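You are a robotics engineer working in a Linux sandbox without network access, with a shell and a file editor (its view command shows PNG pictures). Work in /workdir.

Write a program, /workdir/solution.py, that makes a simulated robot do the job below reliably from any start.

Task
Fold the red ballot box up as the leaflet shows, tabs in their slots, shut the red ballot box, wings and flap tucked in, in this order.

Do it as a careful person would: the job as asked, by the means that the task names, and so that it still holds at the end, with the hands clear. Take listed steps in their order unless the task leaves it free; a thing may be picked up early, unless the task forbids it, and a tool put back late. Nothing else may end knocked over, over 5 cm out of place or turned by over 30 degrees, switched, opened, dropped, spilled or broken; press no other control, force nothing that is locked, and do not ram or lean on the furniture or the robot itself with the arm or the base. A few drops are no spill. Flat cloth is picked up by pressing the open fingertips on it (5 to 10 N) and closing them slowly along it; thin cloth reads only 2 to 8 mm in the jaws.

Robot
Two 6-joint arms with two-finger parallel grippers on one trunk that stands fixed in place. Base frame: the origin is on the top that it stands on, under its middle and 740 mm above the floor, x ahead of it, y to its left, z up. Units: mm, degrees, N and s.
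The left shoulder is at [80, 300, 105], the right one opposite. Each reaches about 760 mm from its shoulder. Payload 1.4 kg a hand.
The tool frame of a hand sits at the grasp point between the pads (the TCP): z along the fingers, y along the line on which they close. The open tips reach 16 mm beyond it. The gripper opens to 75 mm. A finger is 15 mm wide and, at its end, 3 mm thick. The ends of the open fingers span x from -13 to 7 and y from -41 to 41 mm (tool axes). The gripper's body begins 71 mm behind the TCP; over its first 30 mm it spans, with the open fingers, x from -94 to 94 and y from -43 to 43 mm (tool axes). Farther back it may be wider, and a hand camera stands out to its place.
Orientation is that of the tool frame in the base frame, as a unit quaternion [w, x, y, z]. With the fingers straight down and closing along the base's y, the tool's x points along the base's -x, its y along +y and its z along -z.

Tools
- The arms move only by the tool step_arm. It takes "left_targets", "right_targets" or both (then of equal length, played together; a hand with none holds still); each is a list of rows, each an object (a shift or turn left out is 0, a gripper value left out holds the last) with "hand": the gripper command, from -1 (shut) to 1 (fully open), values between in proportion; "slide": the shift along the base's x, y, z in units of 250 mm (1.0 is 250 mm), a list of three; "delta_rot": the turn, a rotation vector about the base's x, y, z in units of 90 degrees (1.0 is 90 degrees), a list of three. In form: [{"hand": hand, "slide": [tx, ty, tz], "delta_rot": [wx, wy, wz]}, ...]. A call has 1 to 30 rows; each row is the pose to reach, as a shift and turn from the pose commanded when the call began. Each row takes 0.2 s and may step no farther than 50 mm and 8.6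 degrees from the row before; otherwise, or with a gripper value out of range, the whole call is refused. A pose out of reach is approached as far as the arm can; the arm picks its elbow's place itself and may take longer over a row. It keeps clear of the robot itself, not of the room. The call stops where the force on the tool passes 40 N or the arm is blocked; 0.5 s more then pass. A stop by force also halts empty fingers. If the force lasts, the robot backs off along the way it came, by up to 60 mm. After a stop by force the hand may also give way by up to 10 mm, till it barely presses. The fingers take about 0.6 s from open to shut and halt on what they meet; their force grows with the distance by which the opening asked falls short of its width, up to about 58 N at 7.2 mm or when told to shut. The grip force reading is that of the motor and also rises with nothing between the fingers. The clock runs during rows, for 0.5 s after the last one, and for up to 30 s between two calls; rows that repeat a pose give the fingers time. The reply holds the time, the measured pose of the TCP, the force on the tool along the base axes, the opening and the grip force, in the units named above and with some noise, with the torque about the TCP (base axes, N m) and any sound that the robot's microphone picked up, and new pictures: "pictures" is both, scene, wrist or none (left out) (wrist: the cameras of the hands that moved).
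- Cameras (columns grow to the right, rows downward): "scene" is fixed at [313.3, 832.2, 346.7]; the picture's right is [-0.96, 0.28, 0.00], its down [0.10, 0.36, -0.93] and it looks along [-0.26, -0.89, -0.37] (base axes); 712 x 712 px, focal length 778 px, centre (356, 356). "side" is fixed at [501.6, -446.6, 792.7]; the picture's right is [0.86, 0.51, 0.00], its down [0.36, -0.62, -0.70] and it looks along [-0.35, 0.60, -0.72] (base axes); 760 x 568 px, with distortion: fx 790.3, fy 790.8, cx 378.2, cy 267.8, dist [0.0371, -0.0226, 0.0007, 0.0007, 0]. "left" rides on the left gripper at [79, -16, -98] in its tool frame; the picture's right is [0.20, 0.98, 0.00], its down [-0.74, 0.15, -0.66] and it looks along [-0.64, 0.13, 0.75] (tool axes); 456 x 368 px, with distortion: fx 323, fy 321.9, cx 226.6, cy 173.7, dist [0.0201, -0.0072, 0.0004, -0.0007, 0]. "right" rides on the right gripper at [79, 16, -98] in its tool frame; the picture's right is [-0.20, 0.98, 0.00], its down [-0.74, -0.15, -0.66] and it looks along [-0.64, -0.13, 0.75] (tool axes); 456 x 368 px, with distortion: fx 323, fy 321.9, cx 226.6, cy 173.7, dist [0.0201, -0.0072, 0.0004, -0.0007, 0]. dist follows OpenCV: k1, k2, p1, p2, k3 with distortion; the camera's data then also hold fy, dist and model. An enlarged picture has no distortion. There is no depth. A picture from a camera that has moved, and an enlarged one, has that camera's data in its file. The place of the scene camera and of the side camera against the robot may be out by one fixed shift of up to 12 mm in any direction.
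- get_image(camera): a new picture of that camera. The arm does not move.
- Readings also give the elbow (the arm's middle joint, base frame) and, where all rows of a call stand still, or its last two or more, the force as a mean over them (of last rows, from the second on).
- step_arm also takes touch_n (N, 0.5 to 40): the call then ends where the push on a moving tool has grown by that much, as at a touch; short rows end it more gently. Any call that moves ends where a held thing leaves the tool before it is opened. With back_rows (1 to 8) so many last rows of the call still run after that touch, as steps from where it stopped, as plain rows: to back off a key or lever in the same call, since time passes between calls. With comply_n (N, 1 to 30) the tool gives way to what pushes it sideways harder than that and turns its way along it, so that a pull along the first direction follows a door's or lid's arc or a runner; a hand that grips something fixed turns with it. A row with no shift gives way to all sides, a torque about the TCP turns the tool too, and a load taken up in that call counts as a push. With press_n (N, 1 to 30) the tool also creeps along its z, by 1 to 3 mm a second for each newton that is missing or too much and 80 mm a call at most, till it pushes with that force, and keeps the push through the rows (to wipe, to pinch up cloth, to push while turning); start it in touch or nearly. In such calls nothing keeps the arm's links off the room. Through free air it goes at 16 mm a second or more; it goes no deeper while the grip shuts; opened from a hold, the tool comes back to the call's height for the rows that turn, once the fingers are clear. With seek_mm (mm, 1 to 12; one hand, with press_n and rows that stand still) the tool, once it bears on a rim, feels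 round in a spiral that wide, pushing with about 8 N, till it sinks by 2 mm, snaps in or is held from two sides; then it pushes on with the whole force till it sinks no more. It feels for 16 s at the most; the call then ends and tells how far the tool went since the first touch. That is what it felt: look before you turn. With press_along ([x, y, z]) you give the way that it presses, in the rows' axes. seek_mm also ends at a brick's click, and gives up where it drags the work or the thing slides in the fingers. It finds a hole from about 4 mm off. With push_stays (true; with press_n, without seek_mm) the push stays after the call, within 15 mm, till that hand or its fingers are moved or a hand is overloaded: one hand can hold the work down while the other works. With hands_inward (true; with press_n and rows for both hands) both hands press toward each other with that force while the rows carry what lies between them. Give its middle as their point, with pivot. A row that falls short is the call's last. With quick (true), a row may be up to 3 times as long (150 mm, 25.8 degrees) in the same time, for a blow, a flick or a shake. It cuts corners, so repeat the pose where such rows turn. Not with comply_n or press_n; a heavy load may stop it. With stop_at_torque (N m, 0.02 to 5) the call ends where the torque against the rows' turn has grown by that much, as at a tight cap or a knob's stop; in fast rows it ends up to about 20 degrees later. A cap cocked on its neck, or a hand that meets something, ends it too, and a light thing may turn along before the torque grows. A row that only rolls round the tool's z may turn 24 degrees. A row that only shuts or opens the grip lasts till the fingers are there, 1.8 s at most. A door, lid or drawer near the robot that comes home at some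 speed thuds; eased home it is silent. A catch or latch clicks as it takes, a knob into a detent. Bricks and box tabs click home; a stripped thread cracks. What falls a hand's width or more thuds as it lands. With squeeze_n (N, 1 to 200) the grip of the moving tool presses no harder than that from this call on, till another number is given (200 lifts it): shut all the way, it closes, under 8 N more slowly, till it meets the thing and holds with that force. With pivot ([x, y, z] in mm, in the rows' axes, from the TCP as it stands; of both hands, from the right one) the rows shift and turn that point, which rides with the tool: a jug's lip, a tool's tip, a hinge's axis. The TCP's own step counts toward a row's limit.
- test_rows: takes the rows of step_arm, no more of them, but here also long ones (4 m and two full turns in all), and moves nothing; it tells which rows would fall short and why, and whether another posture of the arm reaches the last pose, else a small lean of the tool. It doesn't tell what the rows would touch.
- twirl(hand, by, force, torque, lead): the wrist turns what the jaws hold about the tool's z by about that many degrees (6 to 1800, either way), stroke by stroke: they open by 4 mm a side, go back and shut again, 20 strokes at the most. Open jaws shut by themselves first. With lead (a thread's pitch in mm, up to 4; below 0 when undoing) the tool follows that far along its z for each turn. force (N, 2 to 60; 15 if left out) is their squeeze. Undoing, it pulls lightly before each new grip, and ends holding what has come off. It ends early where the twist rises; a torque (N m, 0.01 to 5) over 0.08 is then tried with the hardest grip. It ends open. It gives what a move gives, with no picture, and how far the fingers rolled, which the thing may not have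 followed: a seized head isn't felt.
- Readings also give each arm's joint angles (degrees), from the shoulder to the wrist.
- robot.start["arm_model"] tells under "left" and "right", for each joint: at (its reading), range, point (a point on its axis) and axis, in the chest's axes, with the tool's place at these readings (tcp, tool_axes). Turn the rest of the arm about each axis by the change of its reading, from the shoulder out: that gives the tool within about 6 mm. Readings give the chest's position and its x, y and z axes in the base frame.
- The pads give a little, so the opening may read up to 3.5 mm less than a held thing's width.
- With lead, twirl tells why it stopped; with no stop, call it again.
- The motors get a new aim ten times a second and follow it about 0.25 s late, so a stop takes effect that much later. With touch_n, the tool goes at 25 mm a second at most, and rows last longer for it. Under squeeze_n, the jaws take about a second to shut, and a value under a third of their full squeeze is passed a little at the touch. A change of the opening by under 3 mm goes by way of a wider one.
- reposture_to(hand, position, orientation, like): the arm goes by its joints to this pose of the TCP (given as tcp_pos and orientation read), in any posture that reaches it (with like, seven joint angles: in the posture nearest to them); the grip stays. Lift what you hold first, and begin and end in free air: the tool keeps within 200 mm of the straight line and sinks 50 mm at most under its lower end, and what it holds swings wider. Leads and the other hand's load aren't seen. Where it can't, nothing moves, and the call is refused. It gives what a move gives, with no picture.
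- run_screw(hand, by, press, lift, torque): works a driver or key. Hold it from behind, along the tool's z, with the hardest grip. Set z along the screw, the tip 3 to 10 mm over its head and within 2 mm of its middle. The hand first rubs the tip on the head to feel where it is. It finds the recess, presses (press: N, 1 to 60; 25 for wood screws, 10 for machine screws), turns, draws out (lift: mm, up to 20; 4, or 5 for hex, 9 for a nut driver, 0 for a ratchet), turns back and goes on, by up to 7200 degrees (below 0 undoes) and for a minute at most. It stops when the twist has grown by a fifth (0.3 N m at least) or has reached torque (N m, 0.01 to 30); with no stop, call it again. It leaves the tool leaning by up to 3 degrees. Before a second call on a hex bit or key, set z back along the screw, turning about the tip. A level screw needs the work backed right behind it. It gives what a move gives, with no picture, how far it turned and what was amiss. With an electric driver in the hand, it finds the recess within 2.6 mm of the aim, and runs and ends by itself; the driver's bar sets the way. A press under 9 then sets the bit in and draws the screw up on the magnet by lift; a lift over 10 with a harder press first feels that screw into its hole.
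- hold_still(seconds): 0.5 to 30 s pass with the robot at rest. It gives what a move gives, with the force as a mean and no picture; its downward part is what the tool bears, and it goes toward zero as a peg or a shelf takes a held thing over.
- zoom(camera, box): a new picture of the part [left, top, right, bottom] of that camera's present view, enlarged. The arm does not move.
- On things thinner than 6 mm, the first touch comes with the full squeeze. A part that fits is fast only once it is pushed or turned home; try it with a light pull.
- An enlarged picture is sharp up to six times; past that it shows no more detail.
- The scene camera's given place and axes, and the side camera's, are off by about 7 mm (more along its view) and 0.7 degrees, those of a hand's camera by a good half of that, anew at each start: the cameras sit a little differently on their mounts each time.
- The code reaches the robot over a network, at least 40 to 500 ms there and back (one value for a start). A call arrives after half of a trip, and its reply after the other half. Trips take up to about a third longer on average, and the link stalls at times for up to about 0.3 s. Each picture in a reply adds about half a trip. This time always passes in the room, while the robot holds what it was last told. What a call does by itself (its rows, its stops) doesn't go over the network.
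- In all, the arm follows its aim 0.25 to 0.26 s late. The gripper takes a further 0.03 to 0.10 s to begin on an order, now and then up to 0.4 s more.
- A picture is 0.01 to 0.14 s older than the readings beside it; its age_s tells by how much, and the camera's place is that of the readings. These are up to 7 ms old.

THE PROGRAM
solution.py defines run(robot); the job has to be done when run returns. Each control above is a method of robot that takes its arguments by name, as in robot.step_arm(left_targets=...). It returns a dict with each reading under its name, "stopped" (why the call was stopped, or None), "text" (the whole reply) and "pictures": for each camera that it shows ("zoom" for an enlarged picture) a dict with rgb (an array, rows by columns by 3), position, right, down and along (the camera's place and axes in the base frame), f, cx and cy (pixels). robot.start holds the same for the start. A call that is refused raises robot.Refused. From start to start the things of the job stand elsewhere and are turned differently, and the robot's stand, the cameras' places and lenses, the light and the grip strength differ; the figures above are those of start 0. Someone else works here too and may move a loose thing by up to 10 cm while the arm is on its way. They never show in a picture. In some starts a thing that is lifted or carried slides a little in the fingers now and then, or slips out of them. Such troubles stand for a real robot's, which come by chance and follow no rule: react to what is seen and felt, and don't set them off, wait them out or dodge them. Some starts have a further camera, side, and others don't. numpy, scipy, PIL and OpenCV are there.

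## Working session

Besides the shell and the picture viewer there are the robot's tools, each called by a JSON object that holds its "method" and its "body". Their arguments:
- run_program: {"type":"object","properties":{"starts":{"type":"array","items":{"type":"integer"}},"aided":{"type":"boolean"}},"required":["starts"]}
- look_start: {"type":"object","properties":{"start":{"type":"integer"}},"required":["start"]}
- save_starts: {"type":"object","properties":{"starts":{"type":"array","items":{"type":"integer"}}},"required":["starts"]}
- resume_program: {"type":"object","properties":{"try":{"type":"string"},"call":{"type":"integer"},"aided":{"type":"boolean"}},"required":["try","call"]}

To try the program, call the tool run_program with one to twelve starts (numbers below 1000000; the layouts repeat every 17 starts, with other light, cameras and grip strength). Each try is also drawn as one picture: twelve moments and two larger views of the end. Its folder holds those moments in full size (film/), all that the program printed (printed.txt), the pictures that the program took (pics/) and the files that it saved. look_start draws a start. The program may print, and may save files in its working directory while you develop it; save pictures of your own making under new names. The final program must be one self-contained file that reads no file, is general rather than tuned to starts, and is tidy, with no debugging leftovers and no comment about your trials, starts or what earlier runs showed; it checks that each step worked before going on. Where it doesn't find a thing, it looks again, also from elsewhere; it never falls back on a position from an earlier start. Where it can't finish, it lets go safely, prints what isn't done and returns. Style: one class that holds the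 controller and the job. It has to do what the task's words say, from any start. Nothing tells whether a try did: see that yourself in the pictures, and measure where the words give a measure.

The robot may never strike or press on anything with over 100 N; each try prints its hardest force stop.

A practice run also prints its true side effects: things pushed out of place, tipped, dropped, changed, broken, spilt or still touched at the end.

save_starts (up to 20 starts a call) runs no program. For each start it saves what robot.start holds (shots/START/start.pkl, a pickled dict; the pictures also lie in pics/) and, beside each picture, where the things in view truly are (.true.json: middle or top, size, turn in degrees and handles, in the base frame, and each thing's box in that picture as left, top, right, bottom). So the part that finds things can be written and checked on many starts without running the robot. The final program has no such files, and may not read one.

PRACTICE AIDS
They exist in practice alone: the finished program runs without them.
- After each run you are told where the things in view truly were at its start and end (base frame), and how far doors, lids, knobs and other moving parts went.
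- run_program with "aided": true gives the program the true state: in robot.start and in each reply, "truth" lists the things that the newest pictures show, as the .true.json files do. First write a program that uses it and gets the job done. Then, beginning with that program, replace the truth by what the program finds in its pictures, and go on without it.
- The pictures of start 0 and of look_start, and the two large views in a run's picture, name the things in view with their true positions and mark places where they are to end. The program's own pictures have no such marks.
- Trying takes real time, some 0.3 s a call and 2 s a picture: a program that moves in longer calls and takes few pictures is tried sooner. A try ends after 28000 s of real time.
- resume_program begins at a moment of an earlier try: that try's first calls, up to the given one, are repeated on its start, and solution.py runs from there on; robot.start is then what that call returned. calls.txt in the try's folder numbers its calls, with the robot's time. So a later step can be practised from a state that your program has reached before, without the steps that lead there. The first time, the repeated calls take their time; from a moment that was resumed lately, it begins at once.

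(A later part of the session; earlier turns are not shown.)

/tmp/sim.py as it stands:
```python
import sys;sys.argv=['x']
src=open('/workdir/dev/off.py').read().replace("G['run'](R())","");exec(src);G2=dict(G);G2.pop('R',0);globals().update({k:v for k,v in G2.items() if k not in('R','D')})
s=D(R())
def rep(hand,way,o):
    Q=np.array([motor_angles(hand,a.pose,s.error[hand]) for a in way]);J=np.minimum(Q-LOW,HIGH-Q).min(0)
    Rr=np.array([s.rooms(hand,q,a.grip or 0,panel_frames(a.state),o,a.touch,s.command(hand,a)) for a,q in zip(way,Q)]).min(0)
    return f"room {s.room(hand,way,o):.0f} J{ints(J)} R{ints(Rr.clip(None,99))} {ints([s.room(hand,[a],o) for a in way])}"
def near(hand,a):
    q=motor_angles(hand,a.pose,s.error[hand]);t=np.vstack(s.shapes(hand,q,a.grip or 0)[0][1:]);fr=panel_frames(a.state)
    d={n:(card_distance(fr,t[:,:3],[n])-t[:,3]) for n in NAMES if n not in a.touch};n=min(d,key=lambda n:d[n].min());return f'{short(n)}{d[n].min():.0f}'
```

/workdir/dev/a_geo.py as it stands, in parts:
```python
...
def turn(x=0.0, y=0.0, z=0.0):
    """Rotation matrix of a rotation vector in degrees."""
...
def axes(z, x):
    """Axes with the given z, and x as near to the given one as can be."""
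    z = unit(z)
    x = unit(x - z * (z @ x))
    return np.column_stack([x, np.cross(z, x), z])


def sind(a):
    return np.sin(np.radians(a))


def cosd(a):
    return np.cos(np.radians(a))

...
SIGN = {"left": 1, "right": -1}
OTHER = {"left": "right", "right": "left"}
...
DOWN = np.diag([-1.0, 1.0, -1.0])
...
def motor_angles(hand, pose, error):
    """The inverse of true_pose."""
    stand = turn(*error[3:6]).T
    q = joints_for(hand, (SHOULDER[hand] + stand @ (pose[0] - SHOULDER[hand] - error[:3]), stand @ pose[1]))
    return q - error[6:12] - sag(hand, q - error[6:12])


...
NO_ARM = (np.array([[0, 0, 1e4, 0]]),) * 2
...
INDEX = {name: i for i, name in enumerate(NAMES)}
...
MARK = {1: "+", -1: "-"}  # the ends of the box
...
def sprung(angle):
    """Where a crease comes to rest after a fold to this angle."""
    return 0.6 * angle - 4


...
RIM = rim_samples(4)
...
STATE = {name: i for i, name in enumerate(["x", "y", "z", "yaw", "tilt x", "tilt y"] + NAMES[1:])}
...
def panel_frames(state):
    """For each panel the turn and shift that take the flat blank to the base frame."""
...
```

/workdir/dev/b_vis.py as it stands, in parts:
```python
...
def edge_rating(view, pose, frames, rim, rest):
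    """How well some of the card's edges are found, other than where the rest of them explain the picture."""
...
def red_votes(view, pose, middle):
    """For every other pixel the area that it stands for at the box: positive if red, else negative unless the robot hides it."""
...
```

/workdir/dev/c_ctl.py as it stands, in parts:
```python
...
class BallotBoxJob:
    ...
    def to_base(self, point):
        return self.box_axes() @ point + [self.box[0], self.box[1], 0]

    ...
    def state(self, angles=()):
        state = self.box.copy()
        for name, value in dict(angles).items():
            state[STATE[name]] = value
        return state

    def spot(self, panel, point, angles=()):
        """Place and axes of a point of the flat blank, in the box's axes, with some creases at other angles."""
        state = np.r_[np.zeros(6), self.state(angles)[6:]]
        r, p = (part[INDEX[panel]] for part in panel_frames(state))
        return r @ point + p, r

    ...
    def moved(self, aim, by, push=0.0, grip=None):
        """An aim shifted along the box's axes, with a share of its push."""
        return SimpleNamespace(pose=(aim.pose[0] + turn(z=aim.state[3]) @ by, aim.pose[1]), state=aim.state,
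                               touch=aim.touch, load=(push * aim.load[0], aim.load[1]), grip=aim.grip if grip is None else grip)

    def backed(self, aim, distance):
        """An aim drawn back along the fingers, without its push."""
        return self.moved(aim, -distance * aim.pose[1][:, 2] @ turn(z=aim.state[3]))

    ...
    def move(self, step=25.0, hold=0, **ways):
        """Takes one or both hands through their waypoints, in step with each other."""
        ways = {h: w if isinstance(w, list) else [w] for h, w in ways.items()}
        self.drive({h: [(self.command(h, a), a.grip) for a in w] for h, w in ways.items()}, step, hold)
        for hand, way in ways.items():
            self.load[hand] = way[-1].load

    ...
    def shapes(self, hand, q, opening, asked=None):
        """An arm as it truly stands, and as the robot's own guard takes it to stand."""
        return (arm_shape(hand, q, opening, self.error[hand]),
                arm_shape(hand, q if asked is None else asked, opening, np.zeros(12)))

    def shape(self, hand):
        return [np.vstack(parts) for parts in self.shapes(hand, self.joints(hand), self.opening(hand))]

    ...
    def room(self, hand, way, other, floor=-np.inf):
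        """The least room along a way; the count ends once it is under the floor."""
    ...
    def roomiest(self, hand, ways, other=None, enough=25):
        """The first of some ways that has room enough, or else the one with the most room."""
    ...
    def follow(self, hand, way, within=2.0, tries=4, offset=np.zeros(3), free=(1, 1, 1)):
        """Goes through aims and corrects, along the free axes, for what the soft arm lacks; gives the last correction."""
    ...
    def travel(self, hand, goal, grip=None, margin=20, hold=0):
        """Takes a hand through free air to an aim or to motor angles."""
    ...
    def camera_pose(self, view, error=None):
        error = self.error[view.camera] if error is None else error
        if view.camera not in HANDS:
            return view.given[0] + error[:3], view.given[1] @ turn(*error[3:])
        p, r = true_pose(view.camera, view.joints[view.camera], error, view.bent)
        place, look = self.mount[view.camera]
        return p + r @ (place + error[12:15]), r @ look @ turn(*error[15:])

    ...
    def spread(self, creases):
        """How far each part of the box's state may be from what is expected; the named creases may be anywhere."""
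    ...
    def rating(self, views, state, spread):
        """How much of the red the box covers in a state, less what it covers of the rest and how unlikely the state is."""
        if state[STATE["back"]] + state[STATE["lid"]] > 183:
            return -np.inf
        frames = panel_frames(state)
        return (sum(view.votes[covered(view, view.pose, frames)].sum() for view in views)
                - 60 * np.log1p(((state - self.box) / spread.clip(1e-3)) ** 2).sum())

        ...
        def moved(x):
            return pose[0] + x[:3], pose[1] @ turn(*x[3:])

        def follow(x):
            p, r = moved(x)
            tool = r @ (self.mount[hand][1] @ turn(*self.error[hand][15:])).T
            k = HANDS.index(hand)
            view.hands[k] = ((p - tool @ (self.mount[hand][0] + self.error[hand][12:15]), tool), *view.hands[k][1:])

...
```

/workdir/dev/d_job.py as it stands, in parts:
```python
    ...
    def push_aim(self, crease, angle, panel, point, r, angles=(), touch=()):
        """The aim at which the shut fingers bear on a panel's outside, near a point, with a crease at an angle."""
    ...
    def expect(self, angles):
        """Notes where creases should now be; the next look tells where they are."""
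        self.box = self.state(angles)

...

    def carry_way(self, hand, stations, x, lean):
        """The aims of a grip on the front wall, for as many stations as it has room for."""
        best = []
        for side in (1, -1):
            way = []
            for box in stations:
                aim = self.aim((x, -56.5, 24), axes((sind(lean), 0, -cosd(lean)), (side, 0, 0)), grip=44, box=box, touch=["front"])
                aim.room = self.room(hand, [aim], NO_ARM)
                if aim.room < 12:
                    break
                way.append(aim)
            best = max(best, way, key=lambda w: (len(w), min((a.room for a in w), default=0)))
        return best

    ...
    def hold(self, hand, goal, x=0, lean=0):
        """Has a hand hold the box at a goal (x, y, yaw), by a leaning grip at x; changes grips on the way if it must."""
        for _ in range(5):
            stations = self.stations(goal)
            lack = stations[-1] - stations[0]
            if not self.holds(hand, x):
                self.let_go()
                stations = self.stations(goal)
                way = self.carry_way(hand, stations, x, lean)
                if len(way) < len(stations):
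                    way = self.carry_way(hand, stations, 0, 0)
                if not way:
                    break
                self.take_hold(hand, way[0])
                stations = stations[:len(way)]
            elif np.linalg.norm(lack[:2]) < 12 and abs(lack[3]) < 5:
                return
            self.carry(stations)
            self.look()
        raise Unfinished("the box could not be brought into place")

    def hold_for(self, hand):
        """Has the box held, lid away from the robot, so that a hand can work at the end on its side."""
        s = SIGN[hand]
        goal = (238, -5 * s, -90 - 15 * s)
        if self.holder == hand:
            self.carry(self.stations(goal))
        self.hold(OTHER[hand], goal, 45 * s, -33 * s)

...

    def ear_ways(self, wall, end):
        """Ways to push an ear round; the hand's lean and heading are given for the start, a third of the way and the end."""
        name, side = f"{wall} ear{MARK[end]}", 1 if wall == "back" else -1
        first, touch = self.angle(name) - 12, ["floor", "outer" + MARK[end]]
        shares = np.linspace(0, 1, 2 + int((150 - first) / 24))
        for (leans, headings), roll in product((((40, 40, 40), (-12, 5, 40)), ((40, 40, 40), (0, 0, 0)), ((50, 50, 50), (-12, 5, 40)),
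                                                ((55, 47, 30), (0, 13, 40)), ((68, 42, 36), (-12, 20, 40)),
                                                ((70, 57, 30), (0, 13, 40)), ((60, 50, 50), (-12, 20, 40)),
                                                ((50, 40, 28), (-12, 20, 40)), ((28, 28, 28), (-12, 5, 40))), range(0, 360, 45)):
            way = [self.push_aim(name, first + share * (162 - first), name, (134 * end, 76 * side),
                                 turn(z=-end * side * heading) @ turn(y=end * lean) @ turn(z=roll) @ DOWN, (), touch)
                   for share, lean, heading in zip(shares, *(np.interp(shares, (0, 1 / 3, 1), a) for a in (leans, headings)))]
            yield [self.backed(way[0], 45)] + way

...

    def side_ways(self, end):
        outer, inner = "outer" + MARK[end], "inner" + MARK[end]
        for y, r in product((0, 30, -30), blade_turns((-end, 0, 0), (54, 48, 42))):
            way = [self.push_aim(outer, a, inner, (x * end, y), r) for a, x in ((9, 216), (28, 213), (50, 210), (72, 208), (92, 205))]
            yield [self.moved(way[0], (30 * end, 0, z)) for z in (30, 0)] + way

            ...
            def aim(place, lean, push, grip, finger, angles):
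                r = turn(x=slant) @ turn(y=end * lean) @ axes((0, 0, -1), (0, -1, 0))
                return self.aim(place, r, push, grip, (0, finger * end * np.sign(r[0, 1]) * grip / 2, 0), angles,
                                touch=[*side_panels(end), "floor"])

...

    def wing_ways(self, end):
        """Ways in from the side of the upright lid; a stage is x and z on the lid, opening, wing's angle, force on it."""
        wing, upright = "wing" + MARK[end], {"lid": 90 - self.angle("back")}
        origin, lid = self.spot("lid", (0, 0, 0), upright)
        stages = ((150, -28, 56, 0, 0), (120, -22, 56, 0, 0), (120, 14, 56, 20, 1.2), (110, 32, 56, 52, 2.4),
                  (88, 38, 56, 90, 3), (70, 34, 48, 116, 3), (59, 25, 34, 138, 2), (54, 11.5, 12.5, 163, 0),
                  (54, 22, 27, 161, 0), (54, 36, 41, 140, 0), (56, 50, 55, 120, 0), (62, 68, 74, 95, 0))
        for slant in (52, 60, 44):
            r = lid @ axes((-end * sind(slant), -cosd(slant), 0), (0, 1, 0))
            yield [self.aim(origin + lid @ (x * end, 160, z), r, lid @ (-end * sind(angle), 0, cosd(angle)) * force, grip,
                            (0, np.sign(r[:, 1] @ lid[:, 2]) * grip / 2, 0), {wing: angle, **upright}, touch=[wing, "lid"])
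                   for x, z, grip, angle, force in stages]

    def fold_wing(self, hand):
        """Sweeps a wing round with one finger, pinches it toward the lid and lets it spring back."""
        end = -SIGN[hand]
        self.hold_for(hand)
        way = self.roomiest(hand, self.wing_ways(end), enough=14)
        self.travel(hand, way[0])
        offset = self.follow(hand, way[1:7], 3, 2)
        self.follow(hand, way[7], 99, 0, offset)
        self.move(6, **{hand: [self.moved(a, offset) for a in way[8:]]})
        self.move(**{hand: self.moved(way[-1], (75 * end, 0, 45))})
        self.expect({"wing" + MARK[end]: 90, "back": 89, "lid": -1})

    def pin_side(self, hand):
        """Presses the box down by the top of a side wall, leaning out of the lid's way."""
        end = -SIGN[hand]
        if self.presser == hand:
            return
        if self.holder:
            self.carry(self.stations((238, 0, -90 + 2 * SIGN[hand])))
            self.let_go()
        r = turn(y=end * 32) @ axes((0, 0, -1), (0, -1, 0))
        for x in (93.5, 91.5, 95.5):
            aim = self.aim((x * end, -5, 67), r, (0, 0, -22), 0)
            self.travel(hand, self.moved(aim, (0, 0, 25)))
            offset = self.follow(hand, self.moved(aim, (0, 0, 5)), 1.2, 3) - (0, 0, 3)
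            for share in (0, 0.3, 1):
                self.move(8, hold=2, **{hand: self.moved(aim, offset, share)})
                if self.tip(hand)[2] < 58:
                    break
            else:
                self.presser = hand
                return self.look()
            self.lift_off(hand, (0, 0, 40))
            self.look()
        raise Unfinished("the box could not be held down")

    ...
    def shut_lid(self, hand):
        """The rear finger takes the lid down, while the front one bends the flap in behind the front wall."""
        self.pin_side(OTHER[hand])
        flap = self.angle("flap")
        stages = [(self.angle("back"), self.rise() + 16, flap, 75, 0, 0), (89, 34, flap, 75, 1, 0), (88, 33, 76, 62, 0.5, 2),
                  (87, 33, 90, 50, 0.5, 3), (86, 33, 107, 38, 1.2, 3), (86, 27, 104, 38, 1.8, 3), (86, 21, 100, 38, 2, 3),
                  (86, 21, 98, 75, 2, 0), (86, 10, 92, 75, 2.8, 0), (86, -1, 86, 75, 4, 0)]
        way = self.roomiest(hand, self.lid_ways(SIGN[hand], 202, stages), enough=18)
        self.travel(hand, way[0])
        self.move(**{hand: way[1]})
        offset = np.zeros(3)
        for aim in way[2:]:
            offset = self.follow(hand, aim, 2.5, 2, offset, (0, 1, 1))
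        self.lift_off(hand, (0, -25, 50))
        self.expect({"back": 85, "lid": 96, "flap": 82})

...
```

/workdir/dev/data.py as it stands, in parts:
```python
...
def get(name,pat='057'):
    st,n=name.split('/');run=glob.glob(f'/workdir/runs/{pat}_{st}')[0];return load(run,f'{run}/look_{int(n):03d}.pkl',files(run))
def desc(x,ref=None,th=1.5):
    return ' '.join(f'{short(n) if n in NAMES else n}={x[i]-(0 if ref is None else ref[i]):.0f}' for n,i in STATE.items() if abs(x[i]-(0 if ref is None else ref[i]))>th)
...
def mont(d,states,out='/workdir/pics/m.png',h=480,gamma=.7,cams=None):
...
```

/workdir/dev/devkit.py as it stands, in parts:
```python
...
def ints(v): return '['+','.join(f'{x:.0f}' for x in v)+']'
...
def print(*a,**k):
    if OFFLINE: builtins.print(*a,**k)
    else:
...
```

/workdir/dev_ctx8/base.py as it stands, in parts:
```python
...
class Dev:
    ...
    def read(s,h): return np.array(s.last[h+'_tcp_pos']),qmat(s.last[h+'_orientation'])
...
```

```bash
cd /workdir && cat > /tmp/e4.py <<'E'
exec(open('/tmp/sim.py').read())
def load(f): s.__dict__.update(pickle.load(open(f,'rb')))
for f in ('061_start18/ck_359','061_start24/ck_'+sys.stdin.read().strip()):
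    load(f'/workdir/runs/{f}.pkl');hand=OTHER[s.holder];end=-SIGN[hand];o=s.shape(s.holder);ws=list(s.ear_ways('back',end));print(f,ints(s.box))
    for i in (1,8,33,34,42,50,57,25):
        w=ws[i];print(i//8,i%8*45,rep(hand,w,o),' '.join(near(hand,a) for a in w))
E
ls runs/061_start24/ck_* | tr '\n' ' '; grep -B3 "back ear+'\] t" runs/061_start24/log.txt | grep look | cut -c1-20; grep -B3 "back ear+'\] t" runs/061_start24/log.txt | grep look | tail -1 | sed -E 's/look#([0-9]+).*/\1/' | python3 /tmp/e4.py
```

```text
runs/061_start24/ck_052.pkl runs/061_start24/ck_070.pkl runs/061_start24/ck_116.pkl runs/061_start24/ck_165.pkl runs/061_start24/ck_219.pkl runs/061_start24/ck_238.pkl runs/061_start24/ck_256.pkl runs/061_start24/ck_264.pkl runs/061_start24/ck_290.pkl runs/061_start24/ck_335.pkl runs/061_start24/ck_351.pkl runs/061_start24/ck_366.pkl runs/061_start24/ck_391.pkl runs/061_start24/ck_411.pkl runs/061_start24/ck_428.pkl runs/061_start24/ck_cal.pkl look#335 L[-45,-54,2
061_start18/ck_359 [237,5,0,-76,0,0,90,89,-13,1,85,-40,-2,3,2,-1,90,90,90,85,95,2]
0 45 room 2 J[143,79,23,19,45,8] R[89,99,39,27,2,99] [38,2,18,28,19,20,24,24,15,14,9] w+38 w+2 w+18 w+28 w+19 w+20 i+21 fe+16 fe+7 fe+8 B7
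1 0 room 0 J[152,94,40,35,45,16] R[99,99,88,27,0,99] [28,12,17,10,11,18,18,13,0,1,0] w+24 w+12 w+17 w+10 w+11 w+18 i+16 w+13 w+0 w+1 w+0
4 45 room -1 J[142,61,24,-0,21,8] R[71,99,32,26,4,99] [-1,33,35,26,28,26,24,22,15,16,4] w+60 w+33 i+35 i+26 i+23 i+24 i+21 fe+14 fe+7 fe+10 w+4
4 90 room -11 J[141,63,31,-4,20,52] R[94,99,38,52,0,99] [-11,34,33,29,23,23,19,10,2,2,0] w+60 B38 w+33 w+29 w+23 w+23 w+19 w+10 w+2 w+0 B0
5 90 room 0 J[140,75,31,21,15,52] R[87,99,30,32,0,99] [46,33,26,20,27,35,28,12,4,0,1] i+49 w+33 i+26 i+20 i+27 t+33 w+28 w+12 w+3 w+0 w+0
6 90 room 1 J[146,70,21,6,27,51] R[81,98,56,43,1,99] [17,31,29,34,36,37,35,24,13,1,3] w+55 w+31 w+29 t+34 t+31 t+33 fe+30 fe+16 fe+8 w+1 B0
7 45 room -0 J[140,76,29,15,36,8] R[99,99,21,33,-0,99] [36,-0,22,33,25,23,27,21,18,11,0] w+36 w+-0 w+22 w+33 w+25 w+23 w+27 fe+13 fe+10 w+11 w+0
3 45 room -4 J[140,79,27,34,30,8] R[99,99,23,23,-4,99] [27,-4,26,28,24,22,21,23,16,12,0] w+27 w+-4 w+26 i+28 i+22 i+19 i+19 fe+15 fe+8 w+12 w+0
061_start24/ck_335 [238,7,0,-75,0,0,90,87,-7,2,91,-37,-1,2,1,-0,90,90,90,85,95,2]
0 45 room -1 J[146,69,32,1,47,12] R[99,99,39,28,-1,99] [2,-1,16,29,19,18,23,25,16,15,9] w+37 w+-1 w+16 w+29 w+19 w+18 w+23 fe+18 fe+8 fe+11 B7
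1 0 room 1 J[152,84,52,21,47,19] R[99,99,88,29,1,99] [31,15,19,10,10,15,20,11,1,4,1] w+26 w+15 w+19 w+10 w+10 w+15 i+18 w+11 w+1 w+4 w+0
4 45 room -74 J[145,46,33,-25,25,12] R[52,99,32,28,3,99] [-74,-28,34,27,28,27,25,25,15,18,3] w+60 w+37 i+34 i+27 i+24 i+25 i+23 fe+17 fe+7 fe+12 w+3
4 90 room -88 J[144,46,37,-29,24,56] R[25,99,38,55,0,99] [-88,-37,34,30,23,23,18,7,5,0,0] w+60 B37 w+34 w+30 w+23 w+23 w+18 w+7 w+3 w+0 B0
5 90 room 0 J[142,63,42,1,18,57] R[94,99,30,34,0,99] [4,36,25,21,28,37,26,10,4,0,0] i+49 w+36 i+25 i+21 i+28 t+34 w+26 w+10 w+2 w+0 w+0
6 90 room -51 J[148,55,31,-17,30,54] R[49,99,57,45,1,99] [-51,-6,30,34,35,37,33,24,12,1,2] w+55 w+34 w+30 t+33 t+31 t+34 fe+31 fe+18 fe+10 w+1 w+0
7 45 room -14 J[142,63,38,-5,39,12] R[93,99,21,36,-0,99] [-14,-0,19,33,25,22,25,25,17,9,0] w+36 w+-0 w+19 t+31 w+25 w+22 w+25 fe+17 fe+9 w+9 w+0
3 45 room -5 J[143,72,37,16,32,12] R[99,99,23,26,-5,99] [30,-5,26,28,24,22,23,26,16,11,0] w+30 w+-5 w+26 i+28 i+22 i+20 i+20 fe+18 fe+8 w+11 w+0
```

```bash
cd /workdir && python3 - <<'E'
p='dev/d_job.py';s=open(p).read()
a=s.index("    def ear_ways(");b=s.index("    def side_ways(")
s=s[:a]+'''    def ear_ways(self, wall, end, goal):
        """Ways to push an ear round to an angle, while the leaning hand goes from one heading to another."""
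        name, side = f"{wall} ear{MARK[end]}", 1 if wall == "back" else -1
        first, touch = self.angle(name) - 12, ["floor", "outer" + MARK[end]]
        for lean, (start, stop), roll in product((40, 50, 30, 60), ((-12, 40), (0, 0), (15, 40), (-20, -12)), range(0, 360, 45)):
            way = [self.push_aim(name, angle, name, (134 * end, 76 * side),
                                 turn(z=-end * side * heading) @ turn(y=end * lean) @ turn(z=roll) @ DOWN, (), touch)
                   for angle, heading in np.linspace((first, start), (goal, stop), 2 + int((goal - first) / 26))]
            yield [self.backed(way[0], 40)] + way

    def fold_ear(self, hand, wall):
        """Folds an ear far in, so that it springs back to a right angle; one that is bent back is first brought forward."""
        end = -SIGN[hand]
        name = f"{wall} ear{MARK[end]}"
        self.hold_for(hand)
        for goal in (45, 162) if self.angle(name) < -12 else (162,):
            way = self.roomiest(hand, self.ear_ways(wall, end, goal), enough=18)
            self.travel(hand, way[0])
            self.follow(hand, way[1:], 2)
            self.expect({name: sprung(goal) - 6})
            back = [self.moved(a, (0, 0, 0)) for a in way[::-1] if a.state[STATE[name]] > self.angle(name) - 28]
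            self.move(12, **{hand: back + [self.backed(back[-1], 50)]})

'''+s[b:]
open(p,'w').write(s)
E
cat > /tmp/e3.py <<'E'
exec(open('/tmp/sim.py').read())
import glob
def load(f):
    s.__dict__.update(pickle.load(open(f,'rb')))
def best(hand,wall,end,goal):
    o=s.shape(s.holder);ws=list(s.ear_ways(wall,end,goal));b=(-99,0)
    for i,w in enumerate(ws):
        r=s.room(hand,w,o,b[0])
        if r>b[0]: b=(r,i)
        if r>=18: break
    i=b[1];w=ws[i];k=np.argmin([s.room(hand,[a],o) for a in w]);return f"{(40,50,30,60)[i//32]}/{i//8%4}/{i%8*45}:{b[0]:.0f}@{k}{near(hand,w[k])}"
for run in sorted(glob.glob('/workdir/runs/061*')):
    out=[]
    for f in sorted(glob.glob(run+'/ck_[0-9]*.pkl')):
        load(f)
        if not s.holder: continue
        hand=OTHER[s.holder];end=-SIGN[hand];be='back ear'+MARK[end];fe='front ear'+MARK[end]
        if s.angle(fe)>75 and s.angle(be)<30:
            t=f"B{s.angle('back'):.0f} L{s.angle('lid'):.0f} be{s.angle(be):.0f} "+best(hand,'back',end,45);b0=s.angle(be);s.expect({be:17});t+=' '+best(hand,'back',end,162)
            s.expect({be:b0,fe:0});out.append(t+' F '+best(hand,'front',end,162))
    print(run[-2:],' | '.join(out),flush=True)
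E
./mk 061_start18 359; time python3 /tmp/e3.py
```

```text
/workdir/runs/061_start18/ck_359.pkl call 359
18 B84 L-18 be-40 60/1/90:13@1w-13 40/2/135:13@8B7 F 30/3/315:15@8F7 | B89 L-13 be-40 60/0/90:21@0w+54 40/0/45:9@8B7 F 30/3/225:15@8F7
19 B82 L-16 be-34 60/0/90:18@0w+50 60/0/90:11@8B6 F 30/3/225:15@5F7 | B86 L-13 be-34 60/1/90:21@1w-21 40/0/135:12@8B7 F 30/3/315:15@8F7
24 B81 L-20 be-36 50/1/135:15@1w-15 60/2/90:13@8B6 F 30/3/315:15@8F7 | B87 L-7 be-37 50/1/90:19@2w+19 40/0/45:9@8B7 F 30/3/225:15@8F7
25 B82 L-16 be-33 60/1/90:17@1w-17 60/2/90:13@8B6 F 30/3/315:15@8F7 | B88 L-13 be-32 60/1/90:23@1w+23 40/0/45:11@8B7 F 30/3/225:15@8F7
27 B83 L-18 be-37 60/0/45:17@2w-17 40/2/135:13@8B7 F 30/3/315:15@8F7 | B89 L-14 be-37 60/1/90:22@1w+22 40/0/45:10@8B7 F 30/3/225:15@8F7
29 B81 L-13 be-31 60/0/135:18@3i+18 60/0/90:12@8B6 F 30/3/225:15@5F7 | B87 L-11 be-30 60/1/90:24@3i-24 40/0/135:11@8B7 F 40/3/315:13@8F7
30 B82 L-19 be-38 60/0/45:14@2w-14 60/2/90:11@8B6 F 30/3/315:15@8F7 | B89 L-14 be-38 60/1/90:21@1w+21 40/0/45:11@8B7 F 30/3/225:15@8F7
32 B82 L-17 be-38 60/1/90:12@1w-12 60/2/90:13@8B6 F 30/3/315:15@8F7 | B87 L-15 be-38 60/1/90:18@1w+18 40/0/45:9@8B7 F 30/3/225:15@8F7
34 B82 L-17 be-39 60/0/135:14@0w+37 60/2/90:13@8B5 F 30/3/225:15@8F7 | B89 L-14 be-38 50/1/90:18@1w-18 40/0/135:9@8B7 F 30/3/315:15@8F7
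39 B82 L-18 be-40 60/0/135:12@0w+34 60/2/90:14@8B6 F 30/3/225:15@8F7 | B90 L-14 be-38 50/0/90:18@2w-18 40/0/135:8@8B7 F 30/3/315:15@5F7
real	0m56.017s
user	0m56.108s
sys	0m0.064s
```

```bash
cd /workdir && python3 - <<'E'
p='dev/d_job.py';s=open(p).read()
s=s.replace("product((40, 50, 30, 60), ((-12, 40), (0, 0), (15, 40), (-20, -12)), range(0, 360, 45))","product((40, 50, 30, 60), ((-12, 40), (15, 40), (0, 0)), range(0, 360, 45))")
s=s.replace("self.ear_ways(wall, end, goal), enough=18)","self.ear_ways(wall, end, goal), enough=16 if goal < 90 else 9)")
open(p,'w').write(s)
E
sed -i 's/if r>=18: break/if r>=(16 if goal<90 else 9): break/; s/\[i\/\/32\]}\/{i\/\/8%4}/[i\/\/24]}\/{i\/\/8%3}/' /tmp/e3.py; ./mk 061_start18 359; time python3 /tmp/e3.py
cat > /tmp/e5.py <<'E'
exec(open('/tmp/sim.py').read())
s.__dict__.update(pickle.load(open('/workdir/runs/061_start25/ck_558.pkl','rb')));print(ints(s.box))
hand='right';B0=s.box.copy()
for L in (-10,0,5,10):
  s.box=B0.copy();s.expect({'lid':L,'back':91})
  for x,lean in ((45,-33),(35,-33),(25,-33),(45,-22),(30,-22),(15,-33),(0,0)):
    out=[]
    for side in (1,-1):
        a=s.aim((x,-56.5,24),axes((sind(lean),0,-cosd(lean)),(side,0,0)),grip=44,touch=['front'])
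        q=motor_angles(hand,a.pose,s.error[hand])
        o=[np.vstack(p) for p in s.shapes(hand,q,2)]
        out.append(f"{s.room(hand,[a],NO_ARM):.0f} {near(hand,a)} wing{max(s.room('left',w,o) for w in s.wing_ways(-1)):.0f}")
    print(L,x,lean,out)
E
python3 /tmp/e5.py
```

```text
/workdir/runs/061_start18/ck_359.pkl call 359
18 B84 L-18 be-40 60/2/90:13@1w-13 40/0/135:12@1w-12 F 40/2/0:11@8F5 | B89 L-13 be-40 50/0/90:17@2w+17 40/0/45:9@8B7 F 40/2/0:11@8F5
19 B82 L-16 be-34 60/0/90:18@0w+50 40/0/45:10@8B7 F 40/2/0:11@8F5 | B86 L-13 be-34 60/2/90:21@1w-21 40/0/135:12@8B7 F 40/2/0:11@8F5
24 B81 L-20 be-36 50/2/135:15@1w-15 40/0/135:11@1w-11 F 40/2/0:11@8F4 | B87 L-7 be-37 50/2/90:19@2w+19 40/0/45:9@8B7 F 40/2/0:11@8F4
25 B82 L-16 be-33 50/2/135:16@1w-16 40/0/135:11@1w-11 F 40/2/0:11@8F5 | B88 L-13 be-32 60/2/90:23@1w+23 40/0/45:11@8B7 F 40/2/0:11@8F5
27 B83 L-18 be-37 60/0/45:17@2w-17 40/0/135:12@1w-12 F 40/2/0:11@8F5 | B89 L-14 be-37 50/2/90:17@1w+17 40/0/45:10@8B7 F 40/2/0:11@8F4
29 B81 L-13 be-31 60/0/90:18@0w+53 40/0/45:11@8B7 F 40/2/0:11@8F5 | B87 L-11 be-30 50/0/90:18@1w-18 40/0/135:11@8B7 F 40/2/0:11@8F5
30 B82 L-19 be-38 60/0/45:14@2w-14 40/0/135:10@8B7 F 40/2/0:11@8F5 | B89 L-14 be-38 50/2/90:17@1w+17 40/0/45:11@8B7 F 40/2/0:11@8F5
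32 B82 L-17 be-38 60/2/90:12@1w-12 40/0/135:11@1w-11 F 40/2/0:11@8F5 | B87 L-15 be-38 60/2/90:18@1w+18 40/0/45:9@8B7 F 40/2/0:11@8F5
34 B82 L-17 be-39 60/0/135:14@0w+37 40/0/45:11@1w+11 F 40/2/0:11@8F5 | B89 L-14 be-38 50/0/90:18@2w-18 40/0/135:9@8B7 F 40/2/0:10@8F5
39 B82 L-18 be-40 60/0/135:12@0w+34 40/0/45:11@1w+11 F 40/2/0:11@8F5 | B90 L-14 be-38 50/0/90:18@2w-18 40/0/135:8@8B7 F 40/2/0:10@8F5
[235,-3,0,-105,0,0,90,90,3,-0,90,90,90,85,95,88,90,90,90,85,95,1]
-10 45 -33 ['19 i+15 wing25', '-162 o+0 wing25']
-10 35 -33 ['19 w+19 wing25', '-164 fe+0 wing25']
-10 25 -33 ['19 w+19 wing25', '-167 o+0 wing25']
-10 45 -22 ['20 w+20 wing25', '-164 fe+0 wing25']
-10 30 -22 ['20 w+20 wing25', '-167 o+0 wing25']
-10 15 -33 ['18 w+18 wing25', '-169 o+0 wing25']
-10 0 0 ['34 fr26 wing2', '-178 w+20 wing-3']
0 45 -33 ['8 w+8 wing25', '-162 o+0 wing25']
0 35 -33 ['8 w+8 wing25', '-164 fe+0 wing25']
0 25 -33 ['10 w+10 wing25', '-167 o+0 wing25']
0 45 -22 ['11 w+11 wing25', '-164 fe+0 wing25']
0 30 -22 ['10 w+10 wing25', '-167 o+0 wing25']
0 15 -33 ['9 w+9 wing25', '-169 o+0 wing25']
0 0 0 ['34 fr26 wing2', '-178 w+9 wing-3']
5 45 -33 ['2 w+2 wing25', '-162 o+0 wing25']
5 35 -33 ['2 w+2 wing25', '-164 fe+0 wing25']
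5 25 -33 ['6 w+6 wing25', '-167 o+0 wing25']
5 45 -22 ['7 w+7 wing25', '-164 fe+0 wing25']
5 30 -22 ['6 w+6 wing25', '-167 o+0 wing25']
5 15 -33 ['4 w+4 wing25', '-169 o+0 wing25']
5 0 0 ['34 fr26 wing2', '-178 w+3 wing-3']
10 45 -33 ['1 w+1 wing25', '-162 o+0 wing25']
10 35 -33 ['0 w+0 wing25', '-164 fe+0 wing25']
10 25 -33 ['5 w+5 wing25', '-167 o+0 wing25']
10 45 -22 ['2 w+2 wing25', '-164 fe+0 wing25']
10 30 -22 ['5 w+5 wing25', '-167 o+0 wing25']
10 15 -33 ['2 w+2 wing25', '-169 o+0 wing25']
10 0 0 ['34 fr26 wing2', '-178 w+1 wing-3']
real	0m28.437s
user	0m28.552s
sys	0m0.060s
```

```bash
cd /workdir && python3 - <<'E'
p='dev/d_job.py';s=open(p).read()
a=s.index("    def wing_ways(");b=s.index("    def fold_wing(")
s=s[:a]+'''    def wing_ways(self, end):
        """Ways in from the side of the upright lid; a stage is the place on the lid, opening, wing's angle, force on it.

        The finger bears low on the wing, lest the lid give way instead."""
        wing, upright = "wing" + MARK[end], {"lid": max(90 - self.angle("back"), self.angle("lid") + 4)}
        origin, lid = self.spot("lid", (0, 0, 0), upright)
        stages = ((155, 158, -28, 56, 0, 0), (126, 149, -22, 56, 0, 0), (124, 149, 14, 56, 20, 2), (113, 150, 30, 56, 52, 2.6),
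                  (91, 154, 38, 56, 90, 3), (70, 160, 34, 48, 116, 3), (59, 160, 25, 34, 138, 2), (54, 160, 10.5, 11, 165, 0),
                  (54, 160, 22, 27, 161, 0), (54, 160, 36, 41, 140, 0), (56, 160, 50, 55, 120, 0), (62, 160, 68, 74, 95, 0))
        for slant in (52, 60, 44):
            r = lid @ axes((-end * sind(slant), -cosd(slant), 0), (0, 1, 0))
            yield [self.aim(origin + lid @ (x * end, y, z), r, lid @ (-end * sind(angle), 0, cosd(angle)) * force, grip,
                            (0, np.sign(r[:, 1] @ lid[:, 2]) * grip / 2, 0), {wing: angle, **upright}, touch=[wing, "lid"])
                   for x, y, z, grip, angle, force in stages]

'''+s[b:]
s=s.replace("""(87, 33, 90, 50, 0.5, 3), (86, 33, 107, 38, 1.2, 3), (86, 27, 104, 38, 1.8, 3), (86, 21, 100, 38, 2, 3),""",
"""(86, 33, 90, 50, 0.5, 3), (83, 33, 112, 36, 1.2, 3), (83, 27, 109, 36, 1.8, 3), (84, 21, 104, 36, 2, 3),""")
s=s.replace("aim = self.aim((x * end, -5, 67), r, (0, 0, -22), 0)","aim = self.aim((x * end, -5, 67), r, (-3.5 * end, 0, -22), 0)")
s=s.replace("def carry_way(self, hand, stations, x, lean):","def carry_way(self, hand, stations, x, lean, need):")
s=s.replace("if aim.room < 12:","if aim.room < need:")
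s=s.replace("""        for _ in range(5):
            stations = self.stations(goal)
            lack""","""        for need in (12, 12, 6, 0, 0, 0):
            stations = self.stations(goal)
            lack""")
s=s.replace("way = self.carry_way(hand, stations, x, lean)\n","way = self.carry_way(hand, stations, x, lean, need)\n")
s=s.replace("way = self.carry_way(hand, stations, 0, 0)","way = self.carry_way(hand, stations, 0, 0, max(need, 6))")
open(p,'w').write(s)
E
cat dev/data.py; cat /tmp/t5.py; grep -n "ERR.*w--4[0-9]" -B1 runs/061_start27/log.txt | cut -c1-100
```

```text
"offline looks: load(run) -> list of look dicts with full views"
import numpy as np, glob, json, pickle, os, re
from PIL import Image
G={};exec(open('/workdir/solution.py').read().rsplit('STATE_BLOB=',1)[0]+'STATE_BLOB=None',G);G['OFFLINE']=True
globals().update({k:v for k,v in G.items() if not k.startswith('__')})
def files(run):
    calls=[int(l.split()[0]) for l in open(f'{run}/calls.txt') if re.search('get_image|zoom',l)]
    js=sorted(f for f in glob.glob(f'{run}/pics/*.json') if not os.path.basename(f).startswith('000') and 'true' not in f)
    js.sort(key=lambda f:int(os.path.basename(f).split('_')[0]))
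    calls=calls[len(calls)-len(js):]
    return dict(zip(calls,js))
def load_view(meta,f):
    j=json.load(open(f));j['rgb']=np.array(Image.open(f[:-4]+'png').convert('RGB'))
    if 'zoom' in f:
        k=785/j['f'];j['rgb']=cv2.resize(j['rgb'],None,fx=k,fy=k,interpolation=cv2.INTER_AREA);j['f']*=k;j['cx']*=k;j['cy']*=k
    v=make_view(j,meta.camera);assert np.allclose(v.given[0],meta.given[0],atol=.2),(f,v.given[0],meta.given[0])
    for k,x in meta.__dict__.items():
        if k not in('rgb','excess','red','size','focal','centre'): setattr(v,k,x)
    return v
def looks(pattern):
    for run in sorted(glob.glob(f'/workdir/runs/{pattern}')):
        F=files(run)
        for f in sorted(glob.glob(f'{run}/look_*.pkl')):
            yield run,f,F
def load(run,f,F):
    d=SimpleNamespace(**pickle.load(open(f,'rb')));d.name=run.split('/')[-1][4:]+'/'+f.split('_')[-1][:-4]
    d.views=[load_view(m,F[m.n]) for m in d.views]
    s=object.__new__(G['BallotBoxJob']);s.error=d.error;s.mount=d.mount;s.box=d.before.copy();s.holder=d.holder;s.presser=d.presser;s.clicks={e:2*(e in d.seated) for e in MARK};d.s=s
    return d
def get(name,pat='057'):
    st,n=name.split('/');run=glob.glob(f'/workdir/runs/{pat}_{st}')[0];return load(run,f'{run}/look_{int(n):03d}.pkl',files(run))
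def desc(x,ref=None,th=1.5):
    return ' '.join(f'{short(n) if n in NAMES else n}={x[i]-(0 if ref is None else ref[i]):.0f}' for n,i in STATE.items() if abs(x[i]-(0 if ref is None else ref[i]))>th)
def wire(im,view,pose,state,col=(0,255,255),sc=1):
    r,p=panel_frames(state);pan=RIM[:,0].astype(int)
    pts=np.einsum('nij,nj->ni',r[pan,:,:2],RIM[:,1:3])+p[pan];ok=((pts-pose[0])@pose[1][:,2]>20)
    vis=first_hit((r,p),pose[0],pts-pose[0])>1-7/np.linalg.norm(pts-pose[0],axis=1)
    for u in project(view,pose,pts[ok&vis]): cv2.circle(im,tuple(np.round((u+.5)*sc-.5).astype(int).tolist()),1,col,-1)
def mont(d,states,out='/workdir/pics/m.png',h=480,gamma=.7,cams=None):
    ims=[]
    for v in d.views:
        if cams and v.camera not in cams: continue
        sc=h/v.rgb.shape[0];im=cv2.resize((255*(v.rgb/255.)**gamma).astype(np.uint8),None,fx=sc,fy=sc,interpolation=cv2.INTER_CUBIC if sc>1 else cv2.INTER_AREA)
        for st,col in zip(states,((0,255,255),(255,255,0),(0,255,0))): wire(im,v,d.s.camera_pose(v),st,col,sc)
        ims.append(im[:h])
    rows=[np.hstack(ims[i:i+2]) for i in range(0,len(ims),2)];w=max(r.shape[1] for r in rows)
    im=np.vstack([np.pad(r,((0,0),(0,w-r.shape[1]),(0,0))) for r in rows])
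    if out: Image.fromarray(im).save(out)
    return im
import sys;sys.path.insert(0,'/workdir/dev')
from data import *
from multiprocessing import Pool
cv2.setNumThreads(1)
mode=sys.argv[2] if len(sys.argv)>2 else 'x';TH=float(sys.argv[3]) if len(sys.argv)>3 else 1
def one(a):
    d=load(*a);s=d.s;views=[v for v in d.views if v.camera not in(d.holder,d.presser)]
    if 'h' in mode: views=[v for v in views if v.camera in HANDS]
    if 's' in mode: views=[v for v in views if v.camera!='side']
    rnd=np.random.default_rng(int(d.name[-3:]))
    if 'back' in d.creases and 'front' in d.creases: d.creases=d.creases+['lid','back ear+','back ear-']
    if 'p' in mode:
        a=rnd.uniform(0,360);s.box[:2]+=100*np.array([cosd(a),sind(a)]);s.box[3]+=rnd.uniform(-25,25)
    if 'w' in mode or 'u' in mode:
        opts={n:v for n,v in {'front':79,'back':85,'front ear+':86,'front ear-':86,'back ear+':86,'back ear-':86,'outer+':42,'outer-':42,'wing+':88,'wing-':88,'flap':55,'lid':44}.items() if s.spread([n])[STATE[n]]>20 and (n in('front','back') or d.true[STATE['back']]>50) and (n!='lid' or d.true[STATE['flap']]>30)}
        n=rnd.choice(list(opts));s.box[STATE[n]]=opts[n] if d.true[STATE[n]]<20 else 0 if n!='back' else 50
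        d.creases=([n] if 'w' in mode else [])+list(d.creases);d.name+=':'+short(n)
    t=time.time();f=s.see_box(views,d.creases);e=f.x-d.true;e[3]=(e[3]+180)%360-180
    for end in '+-':
        i,j=STATE['top'+end],STATE['inner'+end];e[i]+=e[j];e[j]=0
    bad=[];sure=f.agreement>.75 and f.doubt[:2].max()<2.8 and all(f.doubt[STATE[c]]<2.2 for c in d.creases[:1])
    th=TH*np.r_[4,4,9,1.5,9,9,np.full(len(e)-6,4.)];th[STATE['back']]=2.5*TH
    return e,f"{d.name[5:]} {[short(c) for c in d.creases]} ag{f.agreement:.2f} | "+' '.join(f'{short(n) if n in NAMES else n}={e[i]:.0f}({f.doubt[i]:.1f})' for n,i in STATE.items() if abs(e[i])>th[i])+(' SURE' if sure else ''),(abs(e)>th).any() or bad,f.agreement,time.time()-t,sure
with Pool(2) as p: R=p.map(one,list(looks(sys.argv[1])))
for e,t,b,*_ in R:
    if b: print(t)
E=np.array([r[0] for r in R]);print(mode,len(R),' '.join(f'{short(n) if n in NAMES else n}={E[:,i].std():.1f}' for n,i in STATE.items() if E[:,i].std()),'agree',np.round(np.percentile([r[3] for r in R],[0,5,25,50]),2).tolist(),'unsure',sum(not r[5] for r in R),'time',np.percentile([r[4] for r in R],[50,100]))
247-look#476 R[44,-54,24]f[-0,-0,4]g2 [236,-6,2] -105/0 B=91 w+=88 w-=87
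248: see x1 ag0.90 least0.62 22s ERR w--42
--
259-look#493 R[44,-54,24]f[0,-0,4]g2 [236,-6,2] -105/0 B=91 w+=88 w-=90
260: see x1 ag0.90 least0.62 20s ERR w--45
```

```bash
cd /workdir && ./mk && grep -h "ERR" runs/061*/log.txt | grep -oE ' [a-zA-Z]+[+-]?[+-][0-9]+' | awk '{n=$1; sub(/^[a-zA-Z]+[+-]?[+-]/,"",n); if (n+0>=6) print $1}' | sort | uniq -c | sort -k2 | tr '\n' ';' ; cat > /tmp/e6.py <<'E'
import sys;sys.path.insert(0,'/workdir/dev')
from data import *
d=get('start27/476','061');print(d.creases,[v.camera for v in d.views],desc(d.before),'|',desc(d.found,d.true))
mont(d,[d.true,d.found],h=420)
s=d.s;views=d.views
for v in views: v.pose=s.camera_pose(v);v.votes=red_votes(v,v.pose,s.to_base((0,0,30)))
sp=s.spread(d.creases);borne=np.isin(RIM[:,0],[INDEX['wing-']])
for base in (s.box,d.true):
  for a in (33,43,53,63,73,83,88,93,103):
    o=base.copy();o[STATE['wing-']]=a;print(a,round(s.rating(views,o,sp)),[round(edge_rating(v,v.pose,panel_frames(o),RIM[borne],RIM[~borne])) for v in views],end='; ')
  print()
E
python3 /tmp/e6.py; cat dev/b_vis.py | sed -n '/^def red_votes/,$p'
```

```text
      1 F+7;      1 L+6;      1 L-18;      1 P-103;      2 P-12;      2 P-6;      1 P-7;      1 fe++13;      2 fe++14;      1 fe++15;      2 fe-+16;      2 fe-+17;      1 fe-+7;      1 o++7;      2 o++8;      1 t+-14;      2 t+-15;      1 t--13;      2 t--14;      1 w--42;      1 w--45;      1 x+9;      1 x+95;      1 y+151;      1 yaw+54;      1 yaw+7;['wing-'] ['left', 'scene', 'side'] x=236 y=-4 yaw=-105 F=90 B=89 fe+=90 be+=90 o+=90 t+=85 i+=95 w+=89 fe-=90 be-=90 o-=90 t-=85 i-=95 w-=90 | t+=3 i+=-2 t-=2 w-=-42
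33 94091 [-315, 0, -267]; 43 96277 [-206, -202, -187]; 53 97393 [-262, -197, -324]; 63 97416 [-469, -192, -222]; 73 97439 [-469, -212, -198]; 83 97458 [-463, -210, -159]; 88 97462 [-374, -194, 12]; 93 97461 [-244, -189, 122]; 103 97448 [-282, -181, -134]; 
33 96333 [-196, 0, -172]; 43 98343 [-47, 164, 179]; 53 98872 [-53, 181, 151]; 63 98895 [-27, 208, 241]; 73 98918 [-5, 212, 236]; 83 98937 [95, 285, 436]; 88 98941 [573, 272, 500]; 93 98940 [328, 307, 346]; 103 98927 [254, 334, 274]; 
def red_votes(view, pose, middle):
    """For every other pixel the area that it stands for at the box: positive if red, else negative unless the robot hides it."""
    far, red = np.linalg.norm(middle - pose[0]), view.red[::2, ::2] > RED
    grid = np.stack(np.meshgrid(*(np.arange(3, n, 6) for n in view.size)), -1)
    rays = np.dstack([(grid - view.centre) / view.focal, np.ones(grid.shape[:2])]).reshape(-1, 3) @ pose[1].T
    hidden = behind_robot(view, pose[0], pose[0] + (far + 80) * rays).reshape(grid.shape[:2])
    hidden = cv2.resize(hidden.astype(np.float32), red.shape[::-1]) > 0
    thin = cv2.morphologyEx(red.astype(np.uint8), cv2.MORPH_CLOSE, np.ones((4, 4))) > 0
    return np.where(red | thin, 1, hidden - 1.0).astype(np.float32) * np.float32(2 * far / view.focal[0]) ** 2


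def covered(view, pose, frames):
    """Which of every other pixel the card covers."""
    points = placed(frames, CORNERS)
    pixels, mask = np.int32(8 * project(view, pose, points)), np.zeros(view.red[::2, ::2].shape, np.uint8)
    for i in np.setdiff1d(CORNERS[:, 0], CORNERS[(points - pose[0]) @ pose[1][:, 2] < 20, 0]):
        cv2.fillConvexPoly(mask, pixels[CORNERS[:, 0] == i], 1, shift=4)
    return mask > 0


def edge_errors(view, pose, frames, match):
    points = np.einsum("nij,nj->ni", frames[0][match.panel], match.flat) + frames[1][match.panel]
    return ((project(view, pose, points) - match.pixels) * match.normals).sum(1)


def fit_edges(views, model, x, prior, spread, reaches, trust=0.4, extra=None, before=None):
    """Robust least squares of x; model(x) gives (camera pose, panel frames) for each view."""
    x, free = np.array(x, float), np.flatnonzero(spread > 0)
    for reach in reaches:
        if before:
            before(x)
        matches = [match_edges(v, *m, reach) for v, m in zip(views, model(x))]

        def errors(y):
            return np.concatenate([edge_errors(v, *m, e) for v, m, e in zip(views, model(y), matches)]
                                  + [extra(y) if extra else []])

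        base, count = errors(x), sum(len(m.panel) for m in matches)
        slope = np.column_stack([(errors(x + 0.02 * np.eye(len(x))[k]) - base) / 0.02 for k in free])
        change = np.zeros(len(free))
        for _ in range(6):
            weight = trust / (1 + ((base + slope @ change) / max(1.0, reach / 3)) ** 2) ** 2
            weight[count:] = 1
            info = slope.T @ (slope * weight[:, None]) + np.diag(spread[free] ** -2.0)
            change = -np.linalg.solve(info, slope.T @ (weight * base) + (x - prior)[free] / spread[free] ** 2)
        x[free] += change
    doubt = np.zeros(len(x))
    doubt[free] = np.sqrt(np.diag(np.linalg.inv(info)))
    left = np.split((base + slope @ change)[:count], np.cumsum([len(m.panel) for m in matches])[:-1])
    return SimpleNamespace(x=x, doubt=doubt, matches=matches, agree=[abs(e) < 2 for e in left],
                           share=[(abs(e) < 2).sum() / max(1, len(m.sought)) for e, m in zip(left, matches)])


def picture_shift(view, pose, frames, span):
    """The shift in the picture that lays the outline best on the rim of the red."""
    edge = silhouette(view, pose, frames)
    pixels, normals = edge.pixels[~edge.inner], edge.normals[~edge.inner]
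    if not len(pixels):
        return np.zeros(2)
    card = cv2.GaussianBlur((view.red > RED).astype(np.float32), (0, 0), 3)
    steps = np.arange(-span, span + 1, 3)
    shifts = np.stack(np.meshgrid(steps, steps), -1).reshape(-1, 1, 2)
    score = (sample(card, pixels - 5 * normals + shifts) - sample(card, pixels + 5 * normals + shifts)).mean(1)
    return shifts[score.argmax(), 0]


def search_blank(views, poses, cell=4.0):
    """Place and yaw of the flat blank on the table, and how well it fits there."""
    xs, ys = np.arange(-500, 900, cell), np.arange(-800, 800, cell)
    points = np.stack([*np.meshgrid(xs, ys), np.full((len(ys), len(xs)), 2 * HALF)], -1)
    votes = np.zeros(points.shape[:2], np.float32)
    for view, pose in zip(views, poses):
        pixels = project(view, pose, points)
        red, seen = sample(view.red, pixels) > RED, in_picture(view, pixels) & ((points - pose[0]) @ pose[1][:, 2] > 50)
        seen[seen & ~red] = ~behind_robot(view, pose[0], points[seen & ~red])
        votes += seen * np.where(red, 1, -1)
    votes, half, best = votes.clip(-1, 1), int(330 / cell), (-np.inf, None)
    for yaw in range(0, 360, 3):
        shape = np.zeros((2 * half + 1,) * 2, np.float32)
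        for _, _, _, outline in PANELS.values():
            cv2.fillConvexPoly(shape, np.int32(16 * (np.array(outline) @ turn(z=yaw)[:2, :2].T / cell + half)), 1,
                               shift=4)
        score = cv2.matchTemplate(votes, (2 * shape - cv2.dilate(shape, np.ones((9, 9)))) / shape.sum(), cv2.TM_CCORR)
        row, column = np.unravel_index(score.argmax(), score.shape)
        if score.max() > best[0]:
            best = (float(score.max()), (xs[column + half], ys[row + half], yaw))
    return best


def finger_apex(view, guess, up):
    """Pixel of a dark fingertip in front of the red card, near a guess; None if it is not clear."""
    steps = np.arange(-26, 26, 0.25)
    across = np.array([-up[1], up[0]])
    patch = sample(view.excess, guess - steps[:, None, None] * up + steps[None, :, None] * across)
    dark = (patch < 0.5 * np.percentile(patch, 70)).astype(np.uint8)
    _, labels = cv2.connectedComponents(dark)
    if not 0.03 < dark.mean() < 0.45 or not labels[-1].any():
        return None
    rows, columns = np.nonzero(labels == np.bincount(labels[-1][labels[-1] > 0]).argmax())
    end = columns[rows < rows.min() + 14]
    if rows.min() == 0 or np.ptp(end) > 70:
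        return None
    return guess - steps[rows.min()] * up + (steps[0] + 0.25 * end.mean()) * across
```

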